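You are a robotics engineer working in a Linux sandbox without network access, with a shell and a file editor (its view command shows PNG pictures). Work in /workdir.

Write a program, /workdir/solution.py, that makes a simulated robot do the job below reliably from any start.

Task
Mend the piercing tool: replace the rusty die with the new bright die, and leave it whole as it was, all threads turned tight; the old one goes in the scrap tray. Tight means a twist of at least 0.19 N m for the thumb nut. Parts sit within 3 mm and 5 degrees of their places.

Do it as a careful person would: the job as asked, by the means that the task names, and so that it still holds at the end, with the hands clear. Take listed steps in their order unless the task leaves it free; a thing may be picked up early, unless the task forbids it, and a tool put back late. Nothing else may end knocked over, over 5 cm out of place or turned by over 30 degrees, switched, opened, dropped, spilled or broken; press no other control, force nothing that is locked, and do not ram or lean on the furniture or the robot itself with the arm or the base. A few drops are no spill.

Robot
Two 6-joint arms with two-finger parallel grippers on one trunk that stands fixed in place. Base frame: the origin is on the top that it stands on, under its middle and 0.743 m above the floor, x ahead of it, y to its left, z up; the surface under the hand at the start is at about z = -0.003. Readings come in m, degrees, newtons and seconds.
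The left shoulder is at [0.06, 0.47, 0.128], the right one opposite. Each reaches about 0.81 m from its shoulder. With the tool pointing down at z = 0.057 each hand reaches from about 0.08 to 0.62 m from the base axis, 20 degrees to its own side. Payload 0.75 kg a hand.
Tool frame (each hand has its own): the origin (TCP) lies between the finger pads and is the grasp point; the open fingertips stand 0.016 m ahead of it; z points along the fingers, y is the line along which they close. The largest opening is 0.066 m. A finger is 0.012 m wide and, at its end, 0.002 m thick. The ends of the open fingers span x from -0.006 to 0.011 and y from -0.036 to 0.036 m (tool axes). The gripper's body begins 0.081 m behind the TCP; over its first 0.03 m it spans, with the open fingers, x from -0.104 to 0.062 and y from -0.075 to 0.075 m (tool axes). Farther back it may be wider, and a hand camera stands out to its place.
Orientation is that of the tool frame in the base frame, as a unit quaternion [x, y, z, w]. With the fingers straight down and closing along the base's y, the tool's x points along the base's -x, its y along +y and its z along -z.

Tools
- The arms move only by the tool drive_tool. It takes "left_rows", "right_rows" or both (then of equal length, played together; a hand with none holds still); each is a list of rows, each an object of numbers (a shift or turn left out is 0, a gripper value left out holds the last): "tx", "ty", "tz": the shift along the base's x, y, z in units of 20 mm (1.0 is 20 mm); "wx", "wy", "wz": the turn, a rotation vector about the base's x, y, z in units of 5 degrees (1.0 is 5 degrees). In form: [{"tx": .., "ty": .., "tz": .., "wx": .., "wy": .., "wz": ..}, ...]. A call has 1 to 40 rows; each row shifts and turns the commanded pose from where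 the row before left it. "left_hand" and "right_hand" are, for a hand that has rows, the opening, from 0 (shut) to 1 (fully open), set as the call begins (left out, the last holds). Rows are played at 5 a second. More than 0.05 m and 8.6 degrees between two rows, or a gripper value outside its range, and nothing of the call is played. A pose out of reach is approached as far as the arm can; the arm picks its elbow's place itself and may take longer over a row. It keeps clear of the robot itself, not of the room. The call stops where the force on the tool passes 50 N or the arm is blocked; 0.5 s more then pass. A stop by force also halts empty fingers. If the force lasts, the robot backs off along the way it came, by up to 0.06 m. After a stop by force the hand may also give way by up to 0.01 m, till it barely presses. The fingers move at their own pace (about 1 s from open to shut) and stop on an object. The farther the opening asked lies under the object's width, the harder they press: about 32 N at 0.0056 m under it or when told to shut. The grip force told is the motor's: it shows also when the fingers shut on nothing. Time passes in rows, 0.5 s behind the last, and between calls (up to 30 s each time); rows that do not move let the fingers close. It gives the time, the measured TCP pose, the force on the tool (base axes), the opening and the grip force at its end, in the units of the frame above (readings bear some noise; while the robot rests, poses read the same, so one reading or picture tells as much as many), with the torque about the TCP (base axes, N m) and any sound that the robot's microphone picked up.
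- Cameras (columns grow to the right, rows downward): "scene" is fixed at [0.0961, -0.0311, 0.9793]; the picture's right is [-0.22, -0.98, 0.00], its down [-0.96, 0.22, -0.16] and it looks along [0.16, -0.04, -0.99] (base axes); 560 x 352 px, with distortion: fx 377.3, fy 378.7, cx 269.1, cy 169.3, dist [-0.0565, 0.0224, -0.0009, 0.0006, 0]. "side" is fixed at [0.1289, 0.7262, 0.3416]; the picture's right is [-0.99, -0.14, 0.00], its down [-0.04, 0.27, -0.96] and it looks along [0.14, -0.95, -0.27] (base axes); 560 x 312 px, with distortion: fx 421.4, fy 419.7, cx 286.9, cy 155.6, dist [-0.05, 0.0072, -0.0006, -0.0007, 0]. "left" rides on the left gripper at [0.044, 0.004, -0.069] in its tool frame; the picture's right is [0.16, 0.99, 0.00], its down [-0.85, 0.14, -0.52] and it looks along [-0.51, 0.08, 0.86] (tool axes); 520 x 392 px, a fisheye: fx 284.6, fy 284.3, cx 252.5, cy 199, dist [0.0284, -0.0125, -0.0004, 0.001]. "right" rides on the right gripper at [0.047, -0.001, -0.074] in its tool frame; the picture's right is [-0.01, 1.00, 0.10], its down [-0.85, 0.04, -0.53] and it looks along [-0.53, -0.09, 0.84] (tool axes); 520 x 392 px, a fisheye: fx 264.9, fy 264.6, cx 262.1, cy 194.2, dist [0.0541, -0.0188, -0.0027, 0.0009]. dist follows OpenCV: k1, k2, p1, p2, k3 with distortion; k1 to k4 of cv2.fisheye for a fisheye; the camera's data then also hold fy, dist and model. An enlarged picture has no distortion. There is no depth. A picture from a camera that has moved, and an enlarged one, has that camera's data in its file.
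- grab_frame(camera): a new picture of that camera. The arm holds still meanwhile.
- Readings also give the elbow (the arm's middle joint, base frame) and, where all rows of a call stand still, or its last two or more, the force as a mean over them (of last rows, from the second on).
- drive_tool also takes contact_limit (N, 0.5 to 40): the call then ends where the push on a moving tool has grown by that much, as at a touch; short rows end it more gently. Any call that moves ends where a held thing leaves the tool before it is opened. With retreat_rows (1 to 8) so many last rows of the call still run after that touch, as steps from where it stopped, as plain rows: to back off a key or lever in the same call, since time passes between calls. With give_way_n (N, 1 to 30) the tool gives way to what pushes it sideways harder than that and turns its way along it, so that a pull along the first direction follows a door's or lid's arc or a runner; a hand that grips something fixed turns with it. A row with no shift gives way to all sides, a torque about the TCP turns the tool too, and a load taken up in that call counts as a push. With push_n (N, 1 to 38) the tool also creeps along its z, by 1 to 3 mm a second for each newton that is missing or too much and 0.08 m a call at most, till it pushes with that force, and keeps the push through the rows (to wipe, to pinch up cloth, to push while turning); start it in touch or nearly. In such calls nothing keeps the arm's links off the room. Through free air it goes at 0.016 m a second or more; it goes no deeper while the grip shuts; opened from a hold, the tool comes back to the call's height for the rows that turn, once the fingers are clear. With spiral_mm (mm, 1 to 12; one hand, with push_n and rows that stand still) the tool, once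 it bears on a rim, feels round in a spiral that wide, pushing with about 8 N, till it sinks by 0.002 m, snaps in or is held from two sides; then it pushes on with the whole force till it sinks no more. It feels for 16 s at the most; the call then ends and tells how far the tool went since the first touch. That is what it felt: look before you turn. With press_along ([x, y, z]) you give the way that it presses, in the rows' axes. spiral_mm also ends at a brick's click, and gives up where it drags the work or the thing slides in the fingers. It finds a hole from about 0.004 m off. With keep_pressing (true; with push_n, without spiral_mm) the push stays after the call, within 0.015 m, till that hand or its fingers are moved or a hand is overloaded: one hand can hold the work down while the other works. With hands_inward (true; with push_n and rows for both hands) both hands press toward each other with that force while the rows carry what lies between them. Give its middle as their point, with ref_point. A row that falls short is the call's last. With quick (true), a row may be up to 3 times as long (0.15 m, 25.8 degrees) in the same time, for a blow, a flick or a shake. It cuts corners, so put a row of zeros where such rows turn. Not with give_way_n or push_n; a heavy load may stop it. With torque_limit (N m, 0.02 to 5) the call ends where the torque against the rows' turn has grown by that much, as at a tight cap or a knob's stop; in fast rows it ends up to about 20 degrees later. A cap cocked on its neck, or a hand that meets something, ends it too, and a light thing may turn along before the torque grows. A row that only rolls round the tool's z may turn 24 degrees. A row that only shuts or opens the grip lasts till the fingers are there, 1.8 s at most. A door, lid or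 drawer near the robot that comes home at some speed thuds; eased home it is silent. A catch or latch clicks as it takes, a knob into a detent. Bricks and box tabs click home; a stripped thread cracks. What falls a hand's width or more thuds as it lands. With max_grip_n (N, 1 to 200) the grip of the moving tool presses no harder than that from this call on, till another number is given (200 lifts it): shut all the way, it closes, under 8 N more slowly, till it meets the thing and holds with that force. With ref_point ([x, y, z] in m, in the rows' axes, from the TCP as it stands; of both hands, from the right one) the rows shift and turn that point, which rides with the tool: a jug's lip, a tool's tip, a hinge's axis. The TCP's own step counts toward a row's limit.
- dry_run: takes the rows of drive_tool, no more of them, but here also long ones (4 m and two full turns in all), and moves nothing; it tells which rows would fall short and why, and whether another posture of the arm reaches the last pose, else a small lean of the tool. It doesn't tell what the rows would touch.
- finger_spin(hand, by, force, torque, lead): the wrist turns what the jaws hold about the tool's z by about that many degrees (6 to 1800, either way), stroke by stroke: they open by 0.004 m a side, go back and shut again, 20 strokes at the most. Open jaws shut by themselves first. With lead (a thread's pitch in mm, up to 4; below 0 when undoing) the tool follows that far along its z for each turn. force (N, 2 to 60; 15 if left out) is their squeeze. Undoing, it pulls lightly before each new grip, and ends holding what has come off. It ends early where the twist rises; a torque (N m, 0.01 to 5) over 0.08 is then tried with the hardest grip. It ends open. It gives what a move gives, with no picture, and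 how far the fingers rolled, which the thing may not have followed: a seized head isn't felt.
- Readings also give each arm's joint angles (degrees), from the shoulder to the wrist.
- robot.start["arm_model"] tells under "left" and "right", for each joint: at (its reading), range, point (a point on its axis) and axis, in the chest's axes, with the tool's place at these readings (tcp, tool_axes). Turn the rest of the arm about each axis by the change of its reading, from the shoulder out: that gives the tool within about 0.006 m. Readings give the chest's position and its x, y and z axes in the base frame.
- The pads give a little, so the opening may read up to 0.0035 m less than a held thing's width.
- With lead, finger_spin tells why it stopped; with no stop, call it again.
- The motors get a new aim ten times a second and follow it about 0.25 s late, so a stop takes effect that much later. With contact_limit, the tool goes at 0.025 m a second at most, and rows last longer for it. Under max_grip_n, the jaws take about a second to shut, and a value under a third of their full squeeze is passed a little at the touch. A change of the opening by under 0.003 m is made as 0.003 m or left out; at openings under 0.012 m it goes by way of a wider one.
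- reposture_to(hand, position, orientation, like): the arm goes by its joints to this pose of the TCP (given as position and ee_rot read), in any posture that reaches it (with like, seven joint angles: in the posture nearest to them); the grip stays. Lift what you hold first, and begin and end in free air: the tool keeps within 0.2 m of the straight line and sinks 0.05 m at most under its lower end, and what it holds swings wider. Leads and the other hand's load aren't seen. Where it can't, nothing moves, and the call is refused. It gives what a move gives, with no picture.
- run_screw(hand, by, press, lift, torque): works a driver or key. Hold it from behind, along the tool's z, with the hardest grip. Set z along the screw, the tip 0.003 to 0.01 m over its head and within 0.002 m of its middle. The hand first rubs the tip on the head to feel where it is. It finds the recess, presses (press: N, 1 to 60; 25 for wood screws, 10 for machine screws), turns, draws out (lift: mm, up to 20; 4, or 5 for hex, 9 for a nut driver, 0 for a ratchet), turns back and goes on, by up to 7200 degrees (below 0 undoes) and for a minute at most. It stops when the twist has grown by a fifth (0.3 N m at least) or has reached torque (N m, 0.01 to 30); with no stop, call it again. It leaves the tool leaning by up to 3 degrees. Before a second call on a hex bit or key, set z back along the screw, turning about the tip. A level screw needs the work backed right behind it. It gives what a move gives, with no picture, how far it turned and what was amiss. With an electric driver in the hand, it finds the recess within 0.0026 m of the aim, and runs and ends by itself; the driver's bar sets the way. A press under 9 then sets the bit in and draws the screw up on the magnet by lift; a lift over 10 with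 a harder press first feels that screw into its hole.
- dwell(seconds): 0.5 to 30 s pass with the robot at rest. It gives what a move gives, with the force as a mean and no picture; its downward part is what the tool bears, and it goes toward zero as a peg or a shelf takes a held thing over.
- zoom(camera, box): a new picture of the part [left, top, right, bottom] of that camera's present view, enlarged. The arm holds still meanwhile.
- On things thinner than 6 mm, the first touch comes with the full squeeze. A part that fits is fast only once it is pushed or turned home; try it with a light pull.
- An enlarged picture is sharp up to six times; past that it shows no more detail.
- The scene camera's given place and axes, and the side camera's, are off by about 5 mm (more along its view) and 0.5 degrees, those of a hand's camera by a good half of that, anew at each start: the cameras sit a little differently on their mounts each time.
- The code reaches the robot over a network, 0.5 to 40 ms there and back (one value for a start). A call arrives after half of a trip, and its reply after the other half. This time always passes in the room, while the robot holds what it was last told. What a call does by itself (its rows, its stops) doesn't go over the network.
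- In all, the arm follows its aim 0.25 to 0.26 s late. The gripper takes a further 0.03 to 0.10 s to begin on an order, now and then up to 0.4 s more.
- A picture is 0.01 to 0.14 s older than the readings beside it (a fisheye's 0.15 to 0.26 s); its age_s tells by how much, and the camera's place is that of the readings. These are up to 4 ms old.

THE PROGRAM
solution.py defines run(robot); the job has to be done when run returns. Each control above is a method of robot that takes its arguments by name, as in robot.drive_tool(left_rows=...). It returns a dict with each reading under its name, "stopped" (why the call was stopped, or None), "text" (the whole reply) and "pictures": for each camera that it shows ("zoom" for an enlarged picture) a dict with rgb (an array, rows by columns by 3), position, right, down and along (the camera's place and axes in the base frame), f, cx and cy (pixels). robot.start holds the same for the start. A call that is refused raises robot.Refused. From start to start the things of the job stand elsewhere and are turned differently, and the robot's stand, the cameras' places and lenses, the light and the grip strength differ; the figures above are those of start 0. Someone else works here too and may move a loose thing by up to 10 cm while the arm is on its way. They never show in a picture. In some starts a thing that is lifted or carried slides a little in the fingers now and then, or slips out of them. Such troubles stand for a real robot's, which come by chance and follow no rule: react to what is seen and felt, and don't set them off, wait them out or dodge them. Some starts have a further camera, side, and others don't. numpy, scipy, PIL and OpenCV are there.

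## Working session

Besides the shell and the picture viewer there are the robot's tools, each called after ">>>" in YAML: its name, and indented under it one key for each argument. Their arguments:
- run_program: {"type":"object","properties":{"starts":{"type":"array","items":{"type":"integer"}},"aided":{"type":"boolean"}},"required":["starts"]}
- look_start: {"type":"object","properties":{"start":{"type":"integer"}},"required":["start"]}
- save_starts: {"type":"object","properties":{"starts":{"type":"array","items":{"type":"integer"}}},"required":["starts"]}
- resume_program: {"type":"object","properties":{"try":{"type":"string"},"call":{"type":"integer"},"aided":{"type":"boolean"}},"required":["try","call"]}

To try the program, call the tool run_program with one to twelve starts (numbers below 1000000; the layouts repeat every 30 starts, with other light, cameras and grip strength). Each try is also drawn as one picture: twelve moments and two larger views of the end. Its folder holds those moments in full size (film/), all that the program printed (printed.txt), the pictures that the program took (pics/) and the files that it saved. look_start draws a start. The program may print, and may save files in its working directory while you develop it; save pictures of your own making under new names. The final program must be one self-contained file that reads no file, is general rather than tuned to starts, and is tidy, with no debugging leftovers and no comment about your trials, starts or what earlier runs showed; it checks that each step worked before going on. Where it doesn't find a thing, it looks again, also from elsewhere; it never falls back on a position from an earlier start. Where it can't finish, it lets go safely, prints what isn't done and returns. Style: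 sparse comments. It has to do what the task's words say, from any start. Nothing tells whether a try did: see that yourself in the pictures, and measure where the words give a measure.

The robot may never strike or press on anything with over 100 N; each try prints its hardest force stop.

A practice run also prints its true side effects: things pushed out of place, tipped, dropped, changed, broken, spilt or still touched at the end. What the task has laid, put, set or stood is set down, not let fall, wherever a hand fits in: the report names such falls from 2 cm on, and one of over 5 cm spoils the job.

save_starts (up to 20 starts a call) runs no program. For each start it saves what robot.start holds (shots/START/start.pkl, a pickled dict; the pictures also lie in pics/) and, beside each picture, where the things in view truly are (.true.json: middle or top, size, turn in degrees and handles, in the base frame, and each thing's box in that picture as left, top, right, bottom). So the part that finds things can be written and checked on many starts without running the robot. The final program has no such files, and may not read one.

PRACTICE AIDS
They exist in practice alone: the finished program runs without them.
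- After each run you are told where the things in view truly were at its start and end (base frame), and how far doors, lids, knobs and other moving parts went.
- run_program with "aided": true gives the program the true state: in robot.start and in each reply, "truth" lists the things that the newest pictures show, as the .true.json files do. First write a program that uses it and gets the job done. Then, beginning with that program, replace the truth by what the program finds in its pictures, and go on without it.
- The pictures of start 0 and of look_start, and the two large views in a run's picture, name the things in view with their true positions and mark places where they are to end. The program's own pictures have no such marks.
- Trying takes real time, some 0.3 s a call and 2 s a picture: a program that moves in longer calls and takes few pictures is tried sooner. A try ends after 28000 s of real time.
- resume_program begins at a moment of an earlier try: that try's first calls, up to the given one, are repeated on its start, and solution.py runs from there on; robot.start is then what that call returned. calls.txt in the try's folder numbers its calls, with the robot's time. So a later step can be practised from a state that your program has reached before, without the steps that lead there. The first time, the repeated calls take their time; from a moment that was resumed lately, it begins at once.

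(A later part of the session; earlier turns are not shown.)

```bash
cd /workdir && sed -n 345,700p dev/e_job.py
```

```text
        else:
            raise Trouble(f"the {part.name} does not keep its place")
        expected = part.pose
        clear = carry(inv(hand) @ part.pose, part.shape.points)[:, 2].min() - TIP - 8 * MM
        arm.settle(hand @ shift(z=clear), 1.5 * MM, 2 * MM, 1.5 * DEG)
        self.sight(part, 0.006)
        arm.settle(part.drift(expected) @ hand, 0.7 * MM)
        arm.shut()
        if abs(arm.opening - width) > 3 * MM:
            raise Trouble(f"the fingers missed the {part.name}")
        bench.held, bench.in_hand = part, inv(arm.pose) @ part.pose
        height = part.lead_in + 6 * MM if part.sits(part.lead_in) else 10 * MM
        if arm.lift(height) < height - 7 * MM:
            raise Trouble(f"the {part.name} does not come up")

    def sight(self, part, span):
        if not self.bench.sight(part, span):
            part.pose = None
            raise Trouble(f"the {part.name} is not where it was")

    def check_hold(self, part):
        if self.arm.opening < 8 * MM or not self.bench.sight(part, 0.007):
            raise Trouble(f"the {part.name} is not in the fingers")

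    def let_go(self):
        arm, bench = self.arm, self.bench
        arm.wait(opening=arm.opening + 10 * MM)
        if bench.held:
            bench.held.pose, bench.held = arm.pose @ bench.in_hand, None
        arm.move(arm.pose @ shift(z=-25 * MM), pace=8 * MM)

    def crowding(self, points, wanted):
        """By how many millimetres the points are too near the tray or the waiting bright die."""
        loose, die = self.bench.tray_walls(), self.bright
        if die is not self.bench.held and die.pose is not None and not die.sits():
            loose += die.shape.at(die.pose)
        return max(0, wanted - loose.room(points)) / MM

    def put_aside(self, part):
        arm, bench = self.arm, self.bench
        self.check_hold(part)
        options = []
        for rank, spot in enumerate(part.spots):
            if part.round:
                spot = spot @ spin(yaw_of(bench.at(0, 0, 0, 180) @ pose(DOWN) @ bench.in_hand) - yaw_of(spot))
            crowding = self.crowding(carry(spot, part.shape.points), 30 * MM)
            options.append((rank / 2 + crowding, spot @ inv(bench.in_hand), arm.opening + 10 * MM, spot))
        hand, _, spot = self.choose(options, part)
        self.travel(hand)
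        bench.locate()
        self.check_hold(part)
        hand = spot @ inv(bench.in_hand)
        arm.settle(shift(z=20 * MM) @ hand, 1.2 * MM, 3 * MM, 1.5 * DEG)
        arm.settle(shift(z=4 * MM) @ hand, 1.2 * MM, 1.5 * MM, 1.5 * DEG)
        if arm.lower(hand, push=5) > 5 * MM:
            part.spots.append(part.spots.pop(0))
            raise Trouble(f"something lies under the {part.name}")
        self.let_go()
        self.sight(part, 0.008)

    def ensure_suits(self, part):
        self.check_hold(part)
        if not self.suits(part, self.bench.in_hand):
            self.put_aside(part)
            raise Trouble(f"the {part.name} needs another grip")

    def insert(self, part):
        arm, bench = self.arm, self.bench
        self.ensure_suits(part)
        self.travel(part.seat @ inv(bench.in_hand))
        arm.settle(shift(z=part.lead_in + 14 * MM) @ part.seat @ inv(bench.in_hand), 1.5 * MM, 2 * MM, 1.5 * DEG)
        bench.locate()
        for aside in [(0, 0), (0, 0), *circle((0, 0), 0.8 * MM, 5)]:
            arm.settle(shift(z=part.lead_in + 5 * MM) @ part.seat @ inv(bench.in_hand), 1 * MM, 1.5 * MM)
            self.ensure_suits(part)
            bench.locate()
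            hand = part.seat @ shift(*aside) @ inv(bench.in_hand)
            arm.settle(shift(z=part.lead_in + 2.5 * MM) @ hand, 0.4 * MM, turn=0.5 * DEG)
            if arm.work_in(hand):
                break
            arm.lift(hand[2, 3] + part.lead_in + 6 * MM - arm.pose[2, 3])
            self.check_hold(part)
        else:
            raise Trouble(f"the {part.name} does not go in")
        self.let_go()
        bench.locate()
        self.sight(part, 0.006)
        if not part.sits():
            raise Trouble(f"the {part.name} does not sit right")

    def bearing_on(self, spot, yaw, tilt):
        """The pose in which a hand that is turned and leant like this sets its load on the spot."""
        hand = spin(yaw) @ lean(tilt) @ pose(DOWN)
        load = carry(hand @ self.bench.in_hand, self.bench.held.middle)
        return pose(hand, spot - (*load[:2], carry(hand, self.outline())[:, 2].min()))

    def set_down(self, hand):
        self.travel(hand)
        self.arm.settle(shift(z=14 * MM) @ hand, 4 * MM, 4 * MM, 3 * DEG)
        self.arm.lower(hand, beyond=15 * MM, push=5)
        self.let_go()
        self.arm.move(shift(z=0.04) @ self.arm.pose)

    def turn_up(self, part):
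        """Swings the hand over, so that a part that lay on a wrong face is set down nearer to upright."""
        arm, bench = self.arm, self.bench
        tilt = max(np.linspace(*LEANS, 30), key=lambda tilt: (lean(tilt) @ pose(DOWN) @ bench.in_hand)[2, 2])
        spots = [bench.at(x, y, 0)[:3, 3] for x, y in ((70, -100), (150, -60), (0, -105), (160, 40), (-160, 30))]
        options = [(rank + self.crowding(spot[None], 70 * MM) + abs(np.sin(swing)),
                    self.bearing_on(spot, arm.bearing(spot) + swing, tilt), arm.opening + 10 * MM)
                   for (rank, spot), swing in product(enumerate(spots), np.arange(-5, 6) * 30 * DEG)]
        self.set_down(self.choose(options, part)[0])
        part.pose = None

    def over_tray(self):
        """The hand's pose that puts the held die on the tray's floor, the more leaning the farther the reach."""
        spot = self.bench.tray.innermost() + UP * (TRAY_FLOOR - TRAY_RIM)
        options = [((tilt + abs(swing)) / 10, self.bearing_on(spot, self.arm.bearing(spot) + swing * DEG, -tilt * DEG),
                    self.arm.opening + 10 * MM) for tilt, swing in product(range(0, 56, 5), (0, -25, 25))]
        return self.choose(options, self.rusty)[0]

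    def scrap(self, die):
        bench = self.bench
        self.check_hold(die)
        for _ in range(4):
            expected = bench.tray.centre
            self.travel(self.over_tray())
            if not bench.find_tray(bench.hand_view) or bench.tray.inset(bench.tray.innermost()) < 0.038:
                bench.search("scrap tray", bench.find_tray, nearby=self.setbacks % 2)
            elif norm(bench.tray.centre - expected) < 0.05:
                break
        else:
            raise Trouble("the hand does not get over the scrap tray")
        self.set_down(self.over_tray())
        if not self.scrapped():
            die.pose = None
            raise Trouble("the rusty die is not in the scrap tray")

    def scrapped(self):
        view = self.bench.hand_view()
        return any(patch.sides.min() > 15 * MM and tray.inset(patch.centre) > 5 * MM
                   for tray in view.patches("red", BENCH + TRAY_RIM)
                   for patch in view.patches("rust", BENCH + TRAY_FLOOR + self.rusty.size[2]))

    # ------------------------------------------------------------ the thumb nuts

    def on_stud(self, nut, wrist, height):
        """The hand's pose round a nut that stands so high over its seat, with the wrist at this angle."""
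        place = carry(nut.seat, UP * (height + nut.grip_height + TIP))
        hand = flat(place, self.arm.bearing(place)) @ pose(DOWN)
        return hand @ spin(wrist - self.arm.inverse(moved(hand, -self.arm.error))[5])

    def height_of(self, nut):
        if not self.bench.sight(nut, 0.005):
            raise Trouble(f"the {nut.name} is not on its stud")
        return nut.pose[2, 3] - nut.seat[2, 3]

    def grip_on_stud(self, nut, wrist):
        arm = self.arm
        opening = nut.size[0] + 16 * MM
        if norm(carry(inv(nut.pose), arm.pose[:3, 3]) - UP * (nut.grip_height + TIP)) < 8 * MM:
            arm.wait(opening=opening)
            arm.roll_to(wrist)
        else:
            self.travel(self.on_stud(nut, wrist, 30 * MM), opening=opening)
            self.bench.locate()
            arm.settle(self.on_stud(nut, wrist, self.height_of(nut) + 16 * MM), 1.5 * MM, 2 * MM, 1.5 * DEG)
            self.bench.locate()
        height = self.height_of(nut)
        arm.settle(self.on_stud(nut, wrist, height), 0.7 * MM)
        arm.shut()
        if abs(arm.opening - nut.size[0]) > 3.5 * MM:
            raise Trouble(f"the fingers missed the {nut.name}")
        return height

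    def comes_away(self):
        """Pulls lightly; if the nut holds, the pull is taken off again."""
        arm = self.arm
        here, aim = arm.pose, arm.aim
        arm.move(shift(z=7 * MM) @ here, free=False, pace=4 * MM)
        if arm.pose[2, 3] - here[2, 3] > 2.5 * MM:
            return True
        arm.send(arm.path(arm.aim, aim, 0.02))
        return False

    def unscrew(self, nut):
        arm, bench = self.arm, self.bench
        for _ in range(16):
            self.grip_on_stud(nut, STROKE)
            in_hand = inv(arm.pose) @ nut.pose
            arm.roll_to(-STROKE)
            if self.comes_away():
                bench.held, bench.in_hand = nut, in_hand
                arm.lift(5 * MM)
                return
            nut.pose = shift(z=PITCH * MM * STROKE / np.pi) @ nut.pose
        raise Trouble(f"the {nut.name} does not come off")

    def start_thread(self, nut):
        arm, bench = self.arm, self.bench
        self.ensure_suits(nut)
        self.travel(self.on_stud(nut, -STROKE, nut.lead_in + 15 * MM))
        for aside in [(0, 0), (0, 0), *circle((0, 0), 1 * MM, 4)]:
            bench.locate()
            arm.settle(self.on_stud(nut, -STROKE, nut.lead_in + 10 * MM), 1 * MM, 1.5 * MM)
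            self.ensure_suits(nut)
            bench.locate()
            hand = self.on_stud(nut, -STROKE, 0)
            hand[:3, 3] += carry(nut.seat, (*aside, nut.lead_in)) - (hand @ bench.in_hand)[:3, 3]
            arm.settle(shift(z=3 * MM) @ hand, 0.4 * MM)
            arm.lower(hand, beyond=0)
            arm.roll_to(STROKE)
            self.idle_torques = [arm.value("torque")[2]]
            if not self.comes_away():
                nut.pose, bench.held = arm.pose @ bench.in_hand, None
                return
            arm.lift(5 * MM)
            arm.roll_to(-STROKE)
        raise Trouble(f"the {nut.name} does not take the thread")

    def twist(self):
        return self.arm.value("torque")[2] - np.clip(np.median(self.idle_torques), 0, 0.3)

    def tighten(self, nut):
        """Runs the nut down, its last turn step by step, until the twist is reached."""
        arm = self.arm
        for _ in range(14):
            height = self.grip_on_stud(nut, -STROKE)
            free = (height - 1.5 * MM) / (PITCH * MM) * 360 * DEG
            if free > 20 * DEG:
                arm.roll_to(min(free - STROKE, STROKE))
                self.idle_torques.append(arm.value("torque")[2])
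            nut.pose = shift(z=-np.clip(height, 0, PITCH * MM * STROKE / np.pi)) @ nut.pose
            twists, step = [], FINE_TURN
            while arm.angles[5] < STROKE - 2 * DEG and len(twists) < 16 and max(twists, default=0) < TIGHT:
                arm.roll(step)
                twists = twists + [self.twist()] if self.twist() > 0.1 else []
                step = FINE_TURN if twists else COARSE_TURN
            done = len(twists) == 16 or max(twists, default=0) >= TIGHT
            if done and np.mean(twists[-2:]) > TIGHT_ENOUGH:
                return self.let_go()
        raise Trouble(f"the {nut.name} does not get tight")

    # ------------------------------------------------------------ the sequence

    def recover(self):
        """Brings hand and knowledge into a state from which a step can be tried again."""
        arm, bench = self.arm, self.bench
        arm.wait()
        if bench.held and arm.opening < 8 * MM:
            bench.held.pose, bench.held = None, None
        if not bench.held:
            arm.wait(opening=max(arm.opening + 8 * MM, 40 * MM))
        arm.move(self.route(arm.pose)[0], pace=8 * MM)

    def attempt(self, step, *arguments, tries=4):
        for self.setbacks in range(tries):
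            try:
                return step(*arguments)
            except Trouble:
                if self.setbacks == tries - 1:
                    raise
                with suppress(Trouble):
                    self.recover()

    def bring(self, part, deliver):
        def step():
            for _ in range(5):
                if self.bench.held is not part:
                    self.take(part)
                if part.upright or part is self.rusty:
                    return deliver(part)
                self.turn_up(part)
            raise Trouble(f"the {part.name} does not come upright")

        self.attempt(step, tries=10)

    def take_off_nuts(self):
        for nut in self.nuts:
            self.attempt(self.unscrew, nut)
            self.bring(nut, self.put_aside)

    def put_on_nuts(self):
        for nut in self.nuts:
            self.bring(nut, self.start_thread)
            self.attempt(self.tighten, nut)

    def inspect(self):
        self.travel(self.bench.at(0, 15, 110, 90) @ pose(DOWN), opening=FULL_OPENING)
        self.bench.locate()
        for part in self.nuts:
            if not (self.bench.sight(part, 0.005) and part.sits(2 * MM)):
                raise Trouble(f"the {part.name} does not sit right")

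    def withdraw(self):
        arm = self.arm
        if self.bench.held:
            with suppress(Trouble):
                self.put_aside(self.bench.held)
        if self.bench.held:
            with suppress(Trouble):
                arm.lower(pose(arm.pose, (*arm.pose[:2, 3], BENCH + TIP)))
        with suppress(Trouble):
            self.let_go()
        with suppress(Trouble):
            self.travel(REST["right"])

    def run(self):
        steps = [("finding the tool, the bright die and the tray", lambda: self.attempt(self.survey, tries=1)),
                 ("taking off the thumb nuts", self.take_off_nuts),
                 ("lifting off the stripper plate", lambda: self.bring(self.plate, self.put_aside)),
                 ("putting the rusty die in the scrap tray", lambda: self.bring(self.rusty, self.scrap)),
                 ("fitting the bright die", lambda: self.bring(self.bright, self.insert)),
                 ("putting back the stripper plate", lambda: self.bring(self.plate, self.insert)),
                 ("tightening the thumb nuts", self.put_on_nuts),
                 ("the last check", lambda: self.attempt(self.inspect, tries=2))]
        try:
            while steps:
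                steps[0][1]()
                steps.pop(0)
            print("Done: the bright die is fitted, both nuts are tight and the rusty die is in the scrap tray.")
        except (Trouble, self.robot.Refused) as trouble:
            print(f"Stopped: {trouble}. Not done: {'; '.join(name for name, _ in steps)}.")
        finally:
            self.withdraw()


def run(robot):
    Job(robot).run()
```

```bash
cd /workdir && cat dev/z_log.py dev/z_drop.py; cat ed.py rep.py rep2.py; cat dev/t9.py; ls runs | tail -30
```

```text
import pickle, builtins, time as _time, traceback, os
np.set_printoptions(precision=2,suppress=True,linewidth=250)
_log=open('log.txt','a',buffering=1); _mv=open('moves.txt','a',buffering=1)
U=np.array([MM]*3+[DEG]*3); G=dict(n=0,depth=0,job=None,truth=None)
def log(*a): builtins.print('%4d %5.0f'%(G['n'],G['job'].arm.reply['time'] if G['job'] else 0),' '*G['depth'],*a,file=_log)
class Spy:
    def __init__(s,r): s._r=r; s.start=r.start; s.Refused=r.Refused
    def __getstate__(s): return {}
    def __getattr__(s,k):
        if k.startswith('_'): raise AttributeError(k)
        def f(**kw):
            r=getattr(s._r,k)(**kw); G['n']+=1; G['truth']=r.get('truth')
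            if k=='drive_tool':
                extra=[l for l in r['text'].split('\n') if l and not l.startswith(('left_','right_','time','chest','right joints','left joints'))]
                if extra or r['stopped']: log('!! TEXT',r['stopped'],extra)
                F=r['right_wrist_force']
                if norm(np.array(F))>28: log('!! FORCE',F)
            if k=='dry_run' and 'short' in r['text']: log('dry',r['text'][:150])
            return r
        return f
def loc(T):
    b=G['job'].bench
    if T is None or b.tool is None: return None
    L=inv(b.tool)@T; return '%s yaw %.1f tilt %.1f'%(np.round(L[:3,3]/b.unit,1),yaw_of(L)/DEG,np.arccos(np.clip(L[2,2],-1,1))/DEG)
def dump():
    j=G['job']; b=j.bench
    if not b.parts or b.tray is None: return
    os.makedirs('st',exist_ok=True)
    pickle.dump(dict(arm={k:getattr(j.arm,k) for k in ('error','aim','sag','still','home_angles','pivots','axes','home','shoulder')},bench={k:getattr(b,k) for k in ('mount','tool','unit','in_hand')},tray=b.tray.__dict__,held=b.parts.index(b.held) if b.held else None,poses=[p.pose for p in b.parts]),open('st/%d.pkl'%G['n'],'wb'))
def restore(robot,name,n):
    d=pickle.load(open('/workdir/runs/%s/st/%d.pkl'%(name,n),'rb')); spy=Spy(robot)
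    spy.start=dict(robot.start,pictures=pickle.load(open('/workdir/runs/%s/pictures.pkl'%name,'rb'))); pickle.dump(spy.start['pictures'],open('pictures.pkl','wb'))
    G['job']=j=Job(spy); G['n']=n; b=j.bench; j.arm.__dict__.update(d['arm']); b.__dict__.update(d['bench']); b.base=base_shape().at(np.eye(4),b.unit); j.list_parts()
    b.tray=Patch.__new__(Patch); b.tray.__dict__=d['tray']; b.held=None if d['held'] is None else b.parts[d['held']]
    for p,T in zip(b.parts,d['poses']): p.pose=T
    return j
def wrapm(cls,name,after=None,enter=False):
    f=getattr(cls,name)
    def g(self,*a,**k):
        tag=name+' '+' '.join(p.name for p in a if isinstance(p,Part)); n=G['n']
        if enter: log('>',tag); G['depth']+=1; dump()
        try: r=f(self,*a,**k)
        except Trouble as t:
            if not hasattr(t,'seen'): t.seen=1; log('!! TROUBLE in',tag,':',t,'| hand',loc(G['job'].arm.pose),'w',G['job'].arm.opening)
            raise
        finally: G['depth']-=enter
        if after: log(tag,*after(self,r,G['n']-n,*a))
        return r
    setattr(cls,name,g)
_match=match
def match(view,shape,guesses,freedom,span):
    guesses=list(guesses); t=_time.time(); F=_match(view,shape,guesses,freedom,span); G['share']='%.2f/%d g%d %.1fs'%(F.share if F else 0,len(F.weights) if F else 0,len(guesses),_time.time()-t)
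    if not F or F.share<.8 or len(guesses)>300:
        log('  weak',G['share']); im=cv2.resize((255*(view.rgb/255.)**.8).astype(np.uint8),None,fx=1,fy=1)
        if F:
            for p,w in zip(F.edges.pixels,F.weights): cv2.circle(im,tuple(np.round(p*16).astype(int).tolist()),14,(0,255,0) if w>.4 else (255,0,0),-1,cv2.LINE_AA,4)
        cv2.imwrite('w%04d.jpg'%G['n'],im[...,::-1]); v=View.__new__(View); v.__dict__={**view.__dict__,'maps':{},'tone':None}
        pickle.dump(dict(view=v.__dict__|{'cover':v.cover.__dict__},shape=shape.__dict__,guesses=guesses,freedom=freedom,span=span),open('w%04d.pkl'%G['n'],'wb'))
    return F
_sat=View.saturation
def sat(s,p):
    r=_sat(s,p); G['share']+=' sat %.2f'%r; return r
View.saturation=sat
_zoom=Bench.zoom
def zoom(self,*a):
    v=_zoom(self,*a); os.makedirs('z',exist_ok=True); cv2.imwrite('z/%04d.jpg'%G['n'],v.rgb[...,::-1]); return v
Bench.zoom=zoom
_move=Arm.move
def move(self,target,free=True,**k):
    b=self.inverse(self.read); s=self.sag.copy(); _move(self,target,free,**k)
    builtins.print(G['n'],int(free),*np.round(np.r_[b,self.inverse(moved(target,-self.error)),self.inverse(self.aim),self.inverse(self.read),s]/DEG,3),*np.round(gap(self.pose,target)/U,2),*self.value('wrist_force'),file=_mv)
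Arm.move=move
_roll=Arm.roll
def roll(self,a):
    _roll(self,a)
    if abs(a)<11*DEG: G.setdefault('tw',[]).append(float(self.value('torque')[2]))
    else:
        if G.get('tw'): log('twists',G.pop('tw'))
        if self.opening<.032: log('roll %.0f'%(a/DEG),loc(self.pose),'T',self.value('torque')[2],'F',self.value('wrist_force'),'w',self.opening,self.value('gripper_force'))
Arm.roll=roll
for n in ('take','put_aside','insert','scrap','unscrew','start_thread','tighten','recover','inspect','withdraw','survey','turn_up'): wrapm(Job,n,enter=True)
wrapm(Job,'let_go',lambda s,r,n:(G.pop('tw',''),))
wrapm(Job,'choose',lambda s,r,n,*a:(loc(r[0]),'open %.0f'%(r[1]/MM)))
wrapm(Job,'comes_away',lambda s,r,n:(r,loc(s.arm.pose)))
wrapm(Job,'scrapped',lambda s,r,n:(r,))
wrapm(Arm,'settle',lambda s,r,n,T,*a:(n,gap(s.pose,T)/U))
wrapm(Arm,'lower',lambda s,r,n,T,*a:(n,gap(s.pose,T)/U,s.value('wrist_force')))
wrapm(Arm,'work_in',lambda s,r,n,T,*a:(r,n,gap(s.pose,T)/U,s.value('wrist_force')))
wrapm(Arm,'lift',lambda s,r,n,h:('%.1f of %.1f'%(r/MM,h/MM),s.value('wrist_force')))
wrapm(Arm,'shut',lambda s,r,n,*a:(n,s.opening,s.value('gripper_force')))
wrapm(Bench,'locate',lambda s,r,n:(G['share'],s.arm.error/U))
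wrapm(Bench,'calibrate',lambda s,r,n:(G['share'],s.mount[:3,3]/MM))
wrapm(Bench,'sight',lambda s,r,n,p,*a:(r,G['share'],loc(p.pose),*(('in hand',s.in_hand[:3,3]/MM,s.in_hand[:2,2]/DEG) if p is s.held else ())))
wrapm(Bench,'find',lambda s,r,n,p,*a:(r,G.get('share'),loc(p.pose)))
wrapm(Bench,'find_tool',lambda s,r,n,*a:(r,G.get('share'),s.tool[:3,3]/MM if r else '',yaw_of(s.tool)/DEG if r else '','unit %.4f'%(s.unit/MM)))
wrapm(Bench,'find_tray',lambda s,r,n,*a:(r,*((s.tray.centre/MM,s.tray.sides/MM) if r else ())))
def run(robot):
    pickle.dump({k:dict(v) for k,v in robot.start['pictures'].items()},open('pictures.pkl','wb')); G['job']=j=Job(Spy(robot)); t=_time.time(); j.run(); log('END real',_time.time()-t,'cpu',_time.process_time())


_travel=Job.travel; _rng=None; _dropped=set()
def travel(self,target,**k):
    global _rng
    p=self.bench.held
    if _rng is None: _rng=np.random.default_rng(int(self.bench.unit*1e9))
    if p and p.name not in _dropped:
        _dropped.add(p.name); up,over=self.route(target); a=self.arm
        a.move(up,pace=.012); f=_rng.uniform(.3,.8); mid=pose(up,up[:3,3]*(1-f)+f*over[:3,3])@lean(_rng.uniform(-20,20)*DEG)
        if a.spans(mid): a.move(shift(z=.01)@mid)
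        log('!! TROUBLE made: let fall',p.name,loc(a.pose)); a.wait(opening=a.opening+.008); a.shut(); raise Trouble('test')
    _travel(self,target,**k)
Job.travel=travel
Job.put_on_nuts=lambda s:None; Job.inspect=lambda s:None
def sub(p,old,new):
    s=open('dev/'+p).read(); assert s.count(old)==1,(s.count(old),old); open('dev/'+p,'w').write(s.replace(old,new))
def between(p,a,b,new):
    s=open('dev/'+p).read(); assert s.count(a)==1,(s.count(a),a); i=s.index(a); j=s.index(b,i+1); open('dev/'+p,'w').write(s[:i]+new+s[j:])
import sys,glob,re
for f in sorted(glob.glob(f'runs/{sys.argv[1]}*/log.txt')):
    L=open(f).read().split('\n'); print('==',f[5:-8],'work_in',[' '.join(l.split()[3:5]).replace('True ','').replace('False ','F') for l in L if 'work_in' in l],'weak',[l.split()[0]+':'+l.split()[3][:4] for l in L if 'weak' in l][:12],'F',[max(abs(float(x)) for x in re.findall(r'-?\d+\.\d',l.split('FORCE')[1])) for l in L if 'FORCE' in l][:8])
    print('   tw',[[float(x) for x in re.findall(r'-?\d+\.\d+',l.split('let_go')[1])][-4:] for l in L if 'let_go  [' in l],'maxsettle',max([int(l.split()[3]) for l in L if ' settle  ' in l and '!!' not in l] or [0]))
    T=[l for l in L if 'TROUBLE' in l or ('TEXT' in l and 'TEXT None' in l)]
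    for l in T[:int(sys.argv[2]) if len(sys.argv)>2 else 4]: print('  ',' '.join(l.split())[:210])
    import numpy as np
    last=None
    for l in L:
        if 'shut ' in l: last=None
        if 'in hand' in l and 'True' in l:
            v=np.array([float(x) for x in re.findall(r'-?\d+\.\d*',l.split('in hand')[1])])
            if last is not None and abs(v-last).max()>1.2: print('   SLIDE',l.split()[0],' '.join(l.split()[3:6]),(v-last).round(1))
            last=v
import sys,glob,re
for f in sorted(glob.glob(f'runs/{sys.argv[1]}*/log.txt')):
    print('==',f[5:-8]); last=None; n=0
    for l in open(f):
        if re.search(r'TROUBLE|find .* True|> turn_up',l) and int(l.split()[0])>20:
            t=re.sub(r'!! TROUBLE |thumb | g\d+ [\d.]+s|\| hand.*|stripper |\(stopped in row \d+ \(right hand\): |; the comm.*| True','',' '.join(l.split()[2:])); t=re.sub(r'(let fall \w+( nut| die)?).*',r'\1',t)
            if t!=last and n<int(sys.argv[2]): print(' ',l.split()[0],t[:130]); n+=1
            last=t
import json,glob,re,pickle,sys
for f in ('a_geom','b_vision','c_parts','d_arm','e_job','ba'): exec(open(f'dev/{f}.py').read())
np.set_printoptions(precision=2,suppress=True,linewidth=200)
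from PIL import Image
def load(run,pattern):
    zs=sorted(int(f[-8:-4]) for f in glob.glob(f'runs/{run}/z/*.jpg')); ps=sorted(glob.glob(f'runs/{run}/pics/*zoom.png'),key=lambda f:int(f.split('/')[-1].split('_')[0]))
    st=pickle.load(open(sorted(glob.glob(f'runs/{run}/st/*.pkl'))[0],'rb'))
    for l in open(f'runs/{run}/log.txt'):
        if re.search(pattern,l):
            n=int(l.split()[0]); p=ps[zs.index(n)]; d=json.load(open(p[:-3]+'json')); d['rgb']=np.array(Image.open(p).convert('RGB')); v=View(d)
            H=pose(DOWN); v.pose=H@st['bench']['mount']; yield n,l,v,H,st['bench']['unit']
def die(D):
    s=Shape(); L,W,H,c,k=D['L'],D['W'],D['H'],D['c'],D['k']
    def o(i): return np.array([(-L+k+0.414*i,-W+i),(L-i,-W+i),(L-i,W-i),(-L+i,W-i),(-L+i,-W+k+0.414*i)])
    s.outline(o(c),H); s.outline(o(0),H-D['cz']); s.outline(o(0),D['b'],pitch=3); s.prism(o(0),0,H-D['cz']-.05); s.prism(o(c),0,H)
    for x in (-D['hx'],D['hx']): s.ring((x,0,H),D['r'],DARK,hole=True,count=24)
    return s
if __name__=='__main__':
  for run in ('018_start62','018_start84','018_start87','018_start63','018_start70','018_start73'):
    items=[]
    for n,l,v,H,u in load(run,r'sight (rusty|bright) die True'):
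        held='in hand' in l; v.cover=finger_bulk(33.3*u+(0 if held else .012)).at(H)
        F=match(v,die_shape().at(np.eye(4),u),[flat((0,0,-z*MM),y*DEG) for z in ((24,) if held else (38,42,46)) for y in (0,180)],LOOSE,.01)
        if F.share>.8 and F.pose[2,3]>-.05:
            C=inv(F.pose); v.pose=C@v.pose; v.cover=v.cover.at(C); items.append(dict(view=v,H=C@H,n=n,held=held))
    D=bundle(die,dict(L=23.3,W=16.65,H=18.4,c=.5,cz=.5,k=8.8,b=.5,hx=8.38,r=2.25),items,np.eye(4),u/MM,fixed=('W','H'),blurs=(3,3,2,2,1.5,1.5,1,1,1,.8,.8,.8))
    print(run,len(items),{k:round(float(x),2) for k,x in D.items()})
    for it in items:
        if it['held']: T=inv(it['H']); print('  ',it['n'],'%.2f %.2f'%(it['share'],it['rms']),T[:3,3]/MM,T[:2,2]/DEG)
018_start70
018_start73
018_start84
018_start87
019_start63
019_start69
019_start70
019_start73
019_start75
019_start82
019_start87
019_start88
020_start101
020_start102
020_start104
020_start106
020_start88
020_start90
020_start91
020_start92
020_start95
020_start96
020_start97
020_start98
021_start101
021_start107
021_start108
021_start109
021_start110
021_start90
```

```bash
cd /workdir && python3 rep2.py 021 8; ls runs/021_start101 runs/021_start101/film | head -80
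```

```text
== 021_start101
  79 made: let fall left nut
  82 in put_aside left nut : test 
  94 find left nut 0.88/474 sat 0.50 [37. -2. 54.9] yaw 81.2 tilt 0.2
  99 in take left nut : the left nut is not where it was 
  109 find left nut 0.80/390 sat 0.75 [-44.4 152.6 16.4] yaw 84.3 tilt 179.9
  115 in take left nut : the left nut is not where it was 
  124 find left nut 0.74/379 sat 0.79 [-43.3 155.7 -5.1] yaw 84.7 tilt 0.2
  153 in put_aside left nut : the left nut is not in the fingers 
== 021_start107
  91 made: let fall left nut
  94 in put_aside left nut : test 
  103 find left nut 0.81/369 sat 0.66 [-31.3 33.1 17.8] yaw 89.3 tilt 0.3
  135 in settle : the hand does not get to its place 
  160 in put_aside left nut : the left nut is not in the fingers 
== 021_start108
  71 made: let fall left nut
  74 in put_aside left nut : test 
  86 find left nut 0.75/469 sat 0.45 [38.5 -1.3 52.9] yaw 89.6 tilt 0.1
  91 in take left nut : the left nut is not where it was 
  104 find left nut 0.75/469 sat 0.45 [38.6 -1.3 52.9] yaw 89.5 tilt 0.1
  109 in take left nut : the left nut is not where it was 
  122 find left nut 0.75/469 sat 0.45 [38.6 -1.3 52.8] yaw 89.4 tilt 0.1
  127 in take left nut : the left nut is not where it was 
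== 021_start109
  94 made: let fall left nut
  97 in put_aside left nut : test 
  110 find left nut 0.78/491 sat 0.63 [ 2.5 263.8 3.2] yaw -146.6 tilt 28.4
  110 in choose left nut : the hand cannot get at the left nut 
== 021_start110
  86 made: let fall left nut
  89 in put_aside left nut : test 
  98 find left nut 0.38/459 sat 0.63 [-20. 108.4 -0.7] yaw 98.9 tilt 0.1
  193 made: let fall right nut
  196 in put_aside right nut : test 
  205 find right nut 0.66/474 sat 0.64 [31.6 35.3 23.1] yaw 99.7 tilt 0.2
  229 in settle : a move ended early the force on the tool passed its limit at 51 N (the readings are from after the stop)
  246 in settle : the hand does not get to its place 
== 021_start90
  108 made: let fall left nut
  111 in put_aside left nut : test 
  120 find left nut 0.76/370 sat 0.83 [-29.2 59.2 17.3] yaw 101.9 tilt 0.3
  149 in put_aside left nut : the left nut is not in the fingers 
runs/021_start101:
calls.txt
film
film.png
log.txt
moves.txt
pics
pictures.pkl
printed.txt
solution.py
st
w0007.jpg
w0007.pkl
w0091.jpg
w0091.pkl
w0094.jpg
w0094.pkl
w0108.jpg
w0108.pkl
w0109.jpg
w0109.pkl
w0115.jpg
w0115.pkl
w0124.jpg
w0124.pkl
w0128.jpg
w0128.pkl
w0134.jpg
w0134.pkl
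w0153.jpg
w0153.pkl
w0157.jpg
w0157.pkl
w0161.jpg
w0161.pkl
w0165.jpg
w0165.pkl
w0169.jpg
w0169.pkl
w0173.jpg
w0173.pkl
w0177.jpg
w0177.pkl
w0178.jpg
w0178.pkl
z

runs/021_start101/film:
00_0s.png
01_24s.png
02_42s.png
03_57s.png
04_78s.png
05_95s.png
06_118s.png
07_143s.png
08_177s.png
09_197s.png
10_233s.png
11_259s.png
```

```bash
cd /workdir && cat mont.py; R=runs/021_start101; python3 mont.py m1.png 4 0.5 $R/w0094.jpg $R/w0109.jpg $R/w0115.jpg $R/w0124.jpg $R/w0128.jpg $R/w0134.jpg $R/w0153.jpg $R/w0157.jpg; sed -n '/let fall left/,$p' $R/log.txt | head -50 | cut -c1-190
```

```text
import sys
from PIL import Image, ImageDraw
def mont(files,out,cols=3,scale=1.0):
    ims=[Image.open(f).convert('RGB') for f in files]
    w=int(max(i.width for i in ims)*scale);h=int(max(i.height for i in ims)*scale)
    W=Image.new('RGB',(w*min(cols,len(ims)),h*((len(ims)+cols-1)//cols)))
    for k,i in enumerate(ims):
        i=i.resize((int(i.width*scale),int(i.height*scale)),Image.LANCZOS)
        ImageDraw.Draw(i).text((3,3),'/'.join(files[k].split('/')[-3:]),fill=(255,255,0))
        W.paste(i,(w*(k%cols),h*(k//cols)))
    W.save(out)
if __name__=='__main__':
    mont(sys.argv[4:],sys.argv[1],int(sys.argv[2]),float(sys.argv[3]))
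  79    89   !! TROUBLE made: let fall left thumb nut [-25.3  18.9 108.8] yaw -47.1 tilt 166.7
  82    91   shut  2 0.0 22.7
  82    91   !! TROUBLE in put_aside left thumb nut : test | hand [-24.8  18.7 109. ] yaw -47.1 tilt 166.3 w 0.0
  82    91  > recover 
  85    94  > take left thumb nut
  91   101     weak 0.59/363 g5 0.1s
  91   101     weak 0.61/296 g565 5.5s
  91   101   find left thumb nut False 0.61/296 g565 5.5s None
  94   110     weak 0.88/474 g565 7.5s
  94   110   find left thumb nut True 0.88/474 g565 7.5s sat 0.50 [37.  -2.  54.9] yaw 81.2 tilt 0.2
  95   110   choose left thumb nut [37.  -1.9 75. ] yaw 180.0 tilt 179.8 open 39
  98   122   locate  0.91/308 g1 0.1s [10.18 -0.96 -1.66 -1.74 -0.1  -1.26]
  99   122   sight left thumb nut False 0.94/439 g5 0.3s sat 0.70 [37.  -2.  54.9] yaw 81.2 tilt 0.2
  99   122   !! TROUBLE in take left thumb nut : the left thumb nut is not where it was | hand [ 35.   -2.  104.3] yaw 180.0 tilt 179.5 w 0.039
  99   122  > recover 
 102   124  > take left thumb nut
 108   128     weak 0.52/456 g5 0.2s
 108   128     weak 0.62/360 g565 7.6s
 109   128     weak 0.51/476 g5 0.4s
 109   128     weak 0.80/390 g565 20.0s
 109   128   find left thumb nut True 0.80/390 g565 20.0s sat 0.75 [-44.4 152.6  16.4] yaw 84.3 tilt 179.9
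 110   128   dry right hand would fall short: row 5 (row 5: the arm can't take that pose from this posture; short by 0.017 m and 0.0 degrees; another posture of the ar
 111   128   dry right hand would fall short: row 5 (row 5: the arm can't take that pose from this posture; short by 0.017 m and 0.0 degrees; another posture of the ar
 112   128   choose left thumb nut [-36.1 150.9  16.2] yaw -11.4 tilt 143.0 open 39
 115   149     weak 0.62/352 g5 0.2s
 115   149     weak 0.65/364 g20 0.5s
 115   149   sight left thumb nut False 0.65/364 g20 0.5s [-44.4 152.6  16.4] yaw 84.3 tilt 179.9
 115   149   !! TROUBLE in take left thumb nut : the left thumb nut is not where it was | hand [-33.1 158.   86. ] yaw -12.5 tilt 143.8 w 0.039
 115   149  > recover 
 118   152  > take left thumb nut
 124   159     weak 0.77/457 g5 0.2s
 124   159     weak 0.74/379 g565 7.5s
 124   159   find left thumb nut True 0.74/379 g565 7.5s sat 0.79 [-43.3 155.7  -5.1] yaw 84.7 tilt 0.2
 125   159   choose left thumb nut [-43.3 155.6  14.9] yaw -90.0 tilt 179.8 open 39
 128   172     weak 0.78/450 g5 0.2s
 128   172     weak 0.78/450 g20 0.5s
 128   172   sight left thumb nut True 0.78/450 g20 0.5s sat 0.73 [-43.5 157.3  -5.5] yaw 84.7 tilt 0.8
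 132   177   settle  4 [ 0.63  0.42  0.3   0.03 -0.2   0.24]
 134   177     weak 0.71/444 g5 0.2s
 134   177     weak 0.71/444 g20 0.3s
 134   177   sight left thumb nut True 0.71/444 g20 0.3s sat 0.91 [-43.4 156.7  -5.5] yaw 95.7 tilt 0.9
 144   185   settle  10 [-0.55  0.49  0.8   0.45 -0.3  -0.44]
 146   187   shut  2 0.025 32.6
 151   191   lift  7.0 of 10.0 [ 0.8  0.6 -2.6]
 151   191  > put_aside left thumb nut
 153   192     weak 0.67/378 g5 0.2s
 153   192     weak 0.69/379 g140 1.1s
 153   192   sight left thumb nut False 0.69/379 g140 1.1s [-43.4 156.7  -5.5] yaw 95.7 tilt 0.9 in hand [-0.27 -2.84 21.42] [0.3  0.28]
 153   192   !! TROUBLE in put_aside left thumb nut : the left thumb nut is not in the fingers | hand [-36.7 154.1  22.3] yaw -90.5 tilt 178.7 w 0.025
 153   192  > recover 
```

View /workdir/m1.png

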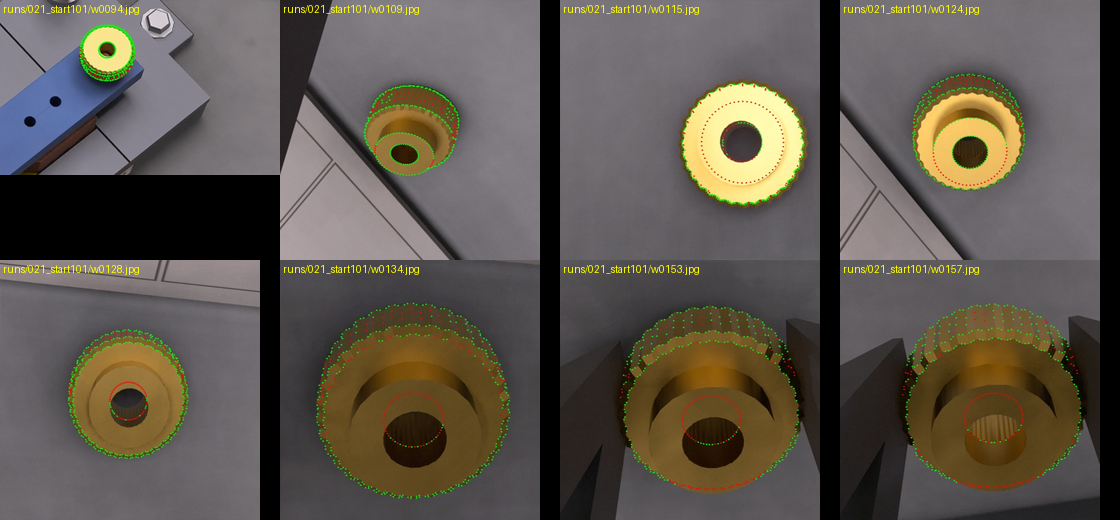

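```bash
cd /workdir && for r in 018 019 020; do python3 rep.py $r 0 | grep -E "^==|SLIDE" | cut -c1-90 | grep -B1 SLIDE | grep -v '^--' | sed 's/work_in.*//'; done; sed -n '/> take rusty/,/> recover/p' runs/020_start101/log.txt | cut -c1-170 | head -30
```

```text
== 018_start73 
   SLIDE 245 stripper plate True [ 0.2 -0.   2.6 -1.8  0.1]
== 018_start84 
   SLIDE 331 bright die True [-1.5  0.1  1.9  0.5 -0.7]
   SLIDE 336 bright die True [ 1.6 -0.1 -1.9 -0.8  0.5]
== 018_start87 
   SLIDE 346 bright die True [ 1.8 -0.2 -2.  -1.3  0.4]
   SLIDE 390 bright die True [ 2.1 -0.3 -2.3 -1.9  0.7]
== 019_start75 
   SLIDE 230 stripper plate True [ 0.1  0.   4.1 -0.4 -0.3]
== 020_start102 
   SLIDE 318 bright die True [ 0.6 -0.1  3.2 -2.5  0.2]
== 020_start106 
   SLIDE 359 stripper plate True [ 0.2  0.   2.1 -1.  -0.2]
== 020_start91 
   SLIDE 315 stripper plate True [ 0.2  0.   2.4 -1.2  0.1]
== 020_start97 
   SLIDE 416 left thumb nut [-0.   0.1 -0.1 -6.3 -0.6]
 206   209  > take rusty die
 207   209   choose rusty die [ 0.   0.  40.5] yaw 180.0 tilt 180.0 open 46
 211   214   locate  0.92/284 g1 0.1s [10.08 -1.07 -2.18 -1.72 -0.06 -1.35]
 212   214   sight rusty die True 0.93/171 g3 0.1s [ 0.  -0.2 17.7] yaw 0.0 tilt 0.3
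 215   217   settle  3 [-0.03 -0.02  0.63 -0.01  0.07  0.  ]
 217   218   sight rusty die True 0.89/171 g3 0.1s [-0.  -0.3 17.4] yaw -0.1 tilt 0.1
 222   222   settle  5 [-0.5   0.41  0.16  0.22  0.03  0.25]
 224   224   shut  2 0.0339 32.9
 227   226   lift  11.1 of 11.7 [-0.7 -0.2 -4.3]
 227   226  > scrap rusty die
 229   227   sight rusty die True 0.90/151 g3 0.1s [ 1.9 -1.4 28. ] yaw -0.3 tilt 0.4 in hand [ 0.55 -0.1  24.5 ] [-0.38  0.07]
 230   227   choose rusty die [-222.6  -75.6   32.9] yaw 168.2 tilt 165.0 open 44
 232   229   !! TEXT stopped in row 8 (right hand): the held thing left the tool; the commanded pose is now the measured one ['stopped in row 8 (right hand): the held thi
 232   231   !! TROUBLE in scrap rusty die : a move ended early (stopped in row 8 (right hand): the held thing left the tool; the commanded pose is now the measured one) 
 232   231  > recover 
 235   234  > take rusty die
 239   240     weak 0.35/188 g59 0.3s
 240   240   find rusty die True 0.98/171 g59 0.3s [199.5 -36.   -0.8] yaw 146.2 tilt 0.1
 241   240   choose rusty die [199.6 -36.   22.8] yaw -33.8 tilt 179.9 open 46
 244   245   sight rusty die True 0.95/42 g3 0.1s [197.3 -38.1  -0.3] yaw 146.0 tilt 0.4
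 245   246   settle  1 [ 0.89  0.91 -0.35  0.17 -0.08 -0.48]
 247   247   sight rusty die True 0.96/179 g3 0.1s [197.2 -37.2   2.8] yaw 145.8 tilt 1.0
 248   248   settle  1 [ 0.47  0.44 -0.22 -0.26 -0.28  0.42]
 250   250   shut  2 0.0339 33.1
 252   252   lift  9.0 of 10.0 [ 0.1 -0.6 -5.7]
 252   252  > scrap rusty die
 254   252   sight rusty die True 0.93/148 g3 0.1s [197.1 -36.5  11.5] yaw 146.0 tilt 0.8 in hand [-0.57 -0.18 23.62] [0.02 0.45]
 255   252   choose rusty die [-221.9  -75.8   32. ] yaw 168.2 tilt 165.0 open 44
 259   262   find_tray  True [114.87 139.57  25.  ] [118.58 138.64]
 260   262   choose rusty die [-213.9  -74.8   32. ] yaw 168.0 tilt 165.0 open 44
```

```bash
cd /workdir && for r in 107 108 109 110 90; do echo $r $(ls runs/021_start$r/w*.jpg | xargs -n1 basename | sed 's/.jpg//' | tr '\n' ' '); done; python3 mont.py m1.png 5 0.42 runs/021_start107/w0103.jpg runs/021_start108/w0083.jpg runs/021_start108/w0086.jpg runs/021_start109/w010[6-9].jpg runs/021_start109/w0110.jpg runs/021_start110/w0098.jpg runs/021_start110/w0205.jpg runs/021_start90/w0120.jpg
```

```text
107 w0007 w0103 w0111 w0144 w0153 w0160 w0164 w0168 w0172 w0176 w0180 w0184 w0188 w0189
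108 w0007 w0083 w0086 w0100 w0101 w0104 w0118 w0119 w0122 w0136 w0137 w0140 w0154 w0155 w0158 w0172 w0173 w0176 w0190 w0191 w0194 w0208 w0209 w0212 w0226 w0227 w0230
109 w0106 w0107 w0110
110 w0007 w0098 w0205
90 w0007 w0120 w0128 w0149 w0153 w0157 w0163 w0167 w0171 w0176 w0180 w0184 w0189 w0193 w0198 w0202 w0203
```

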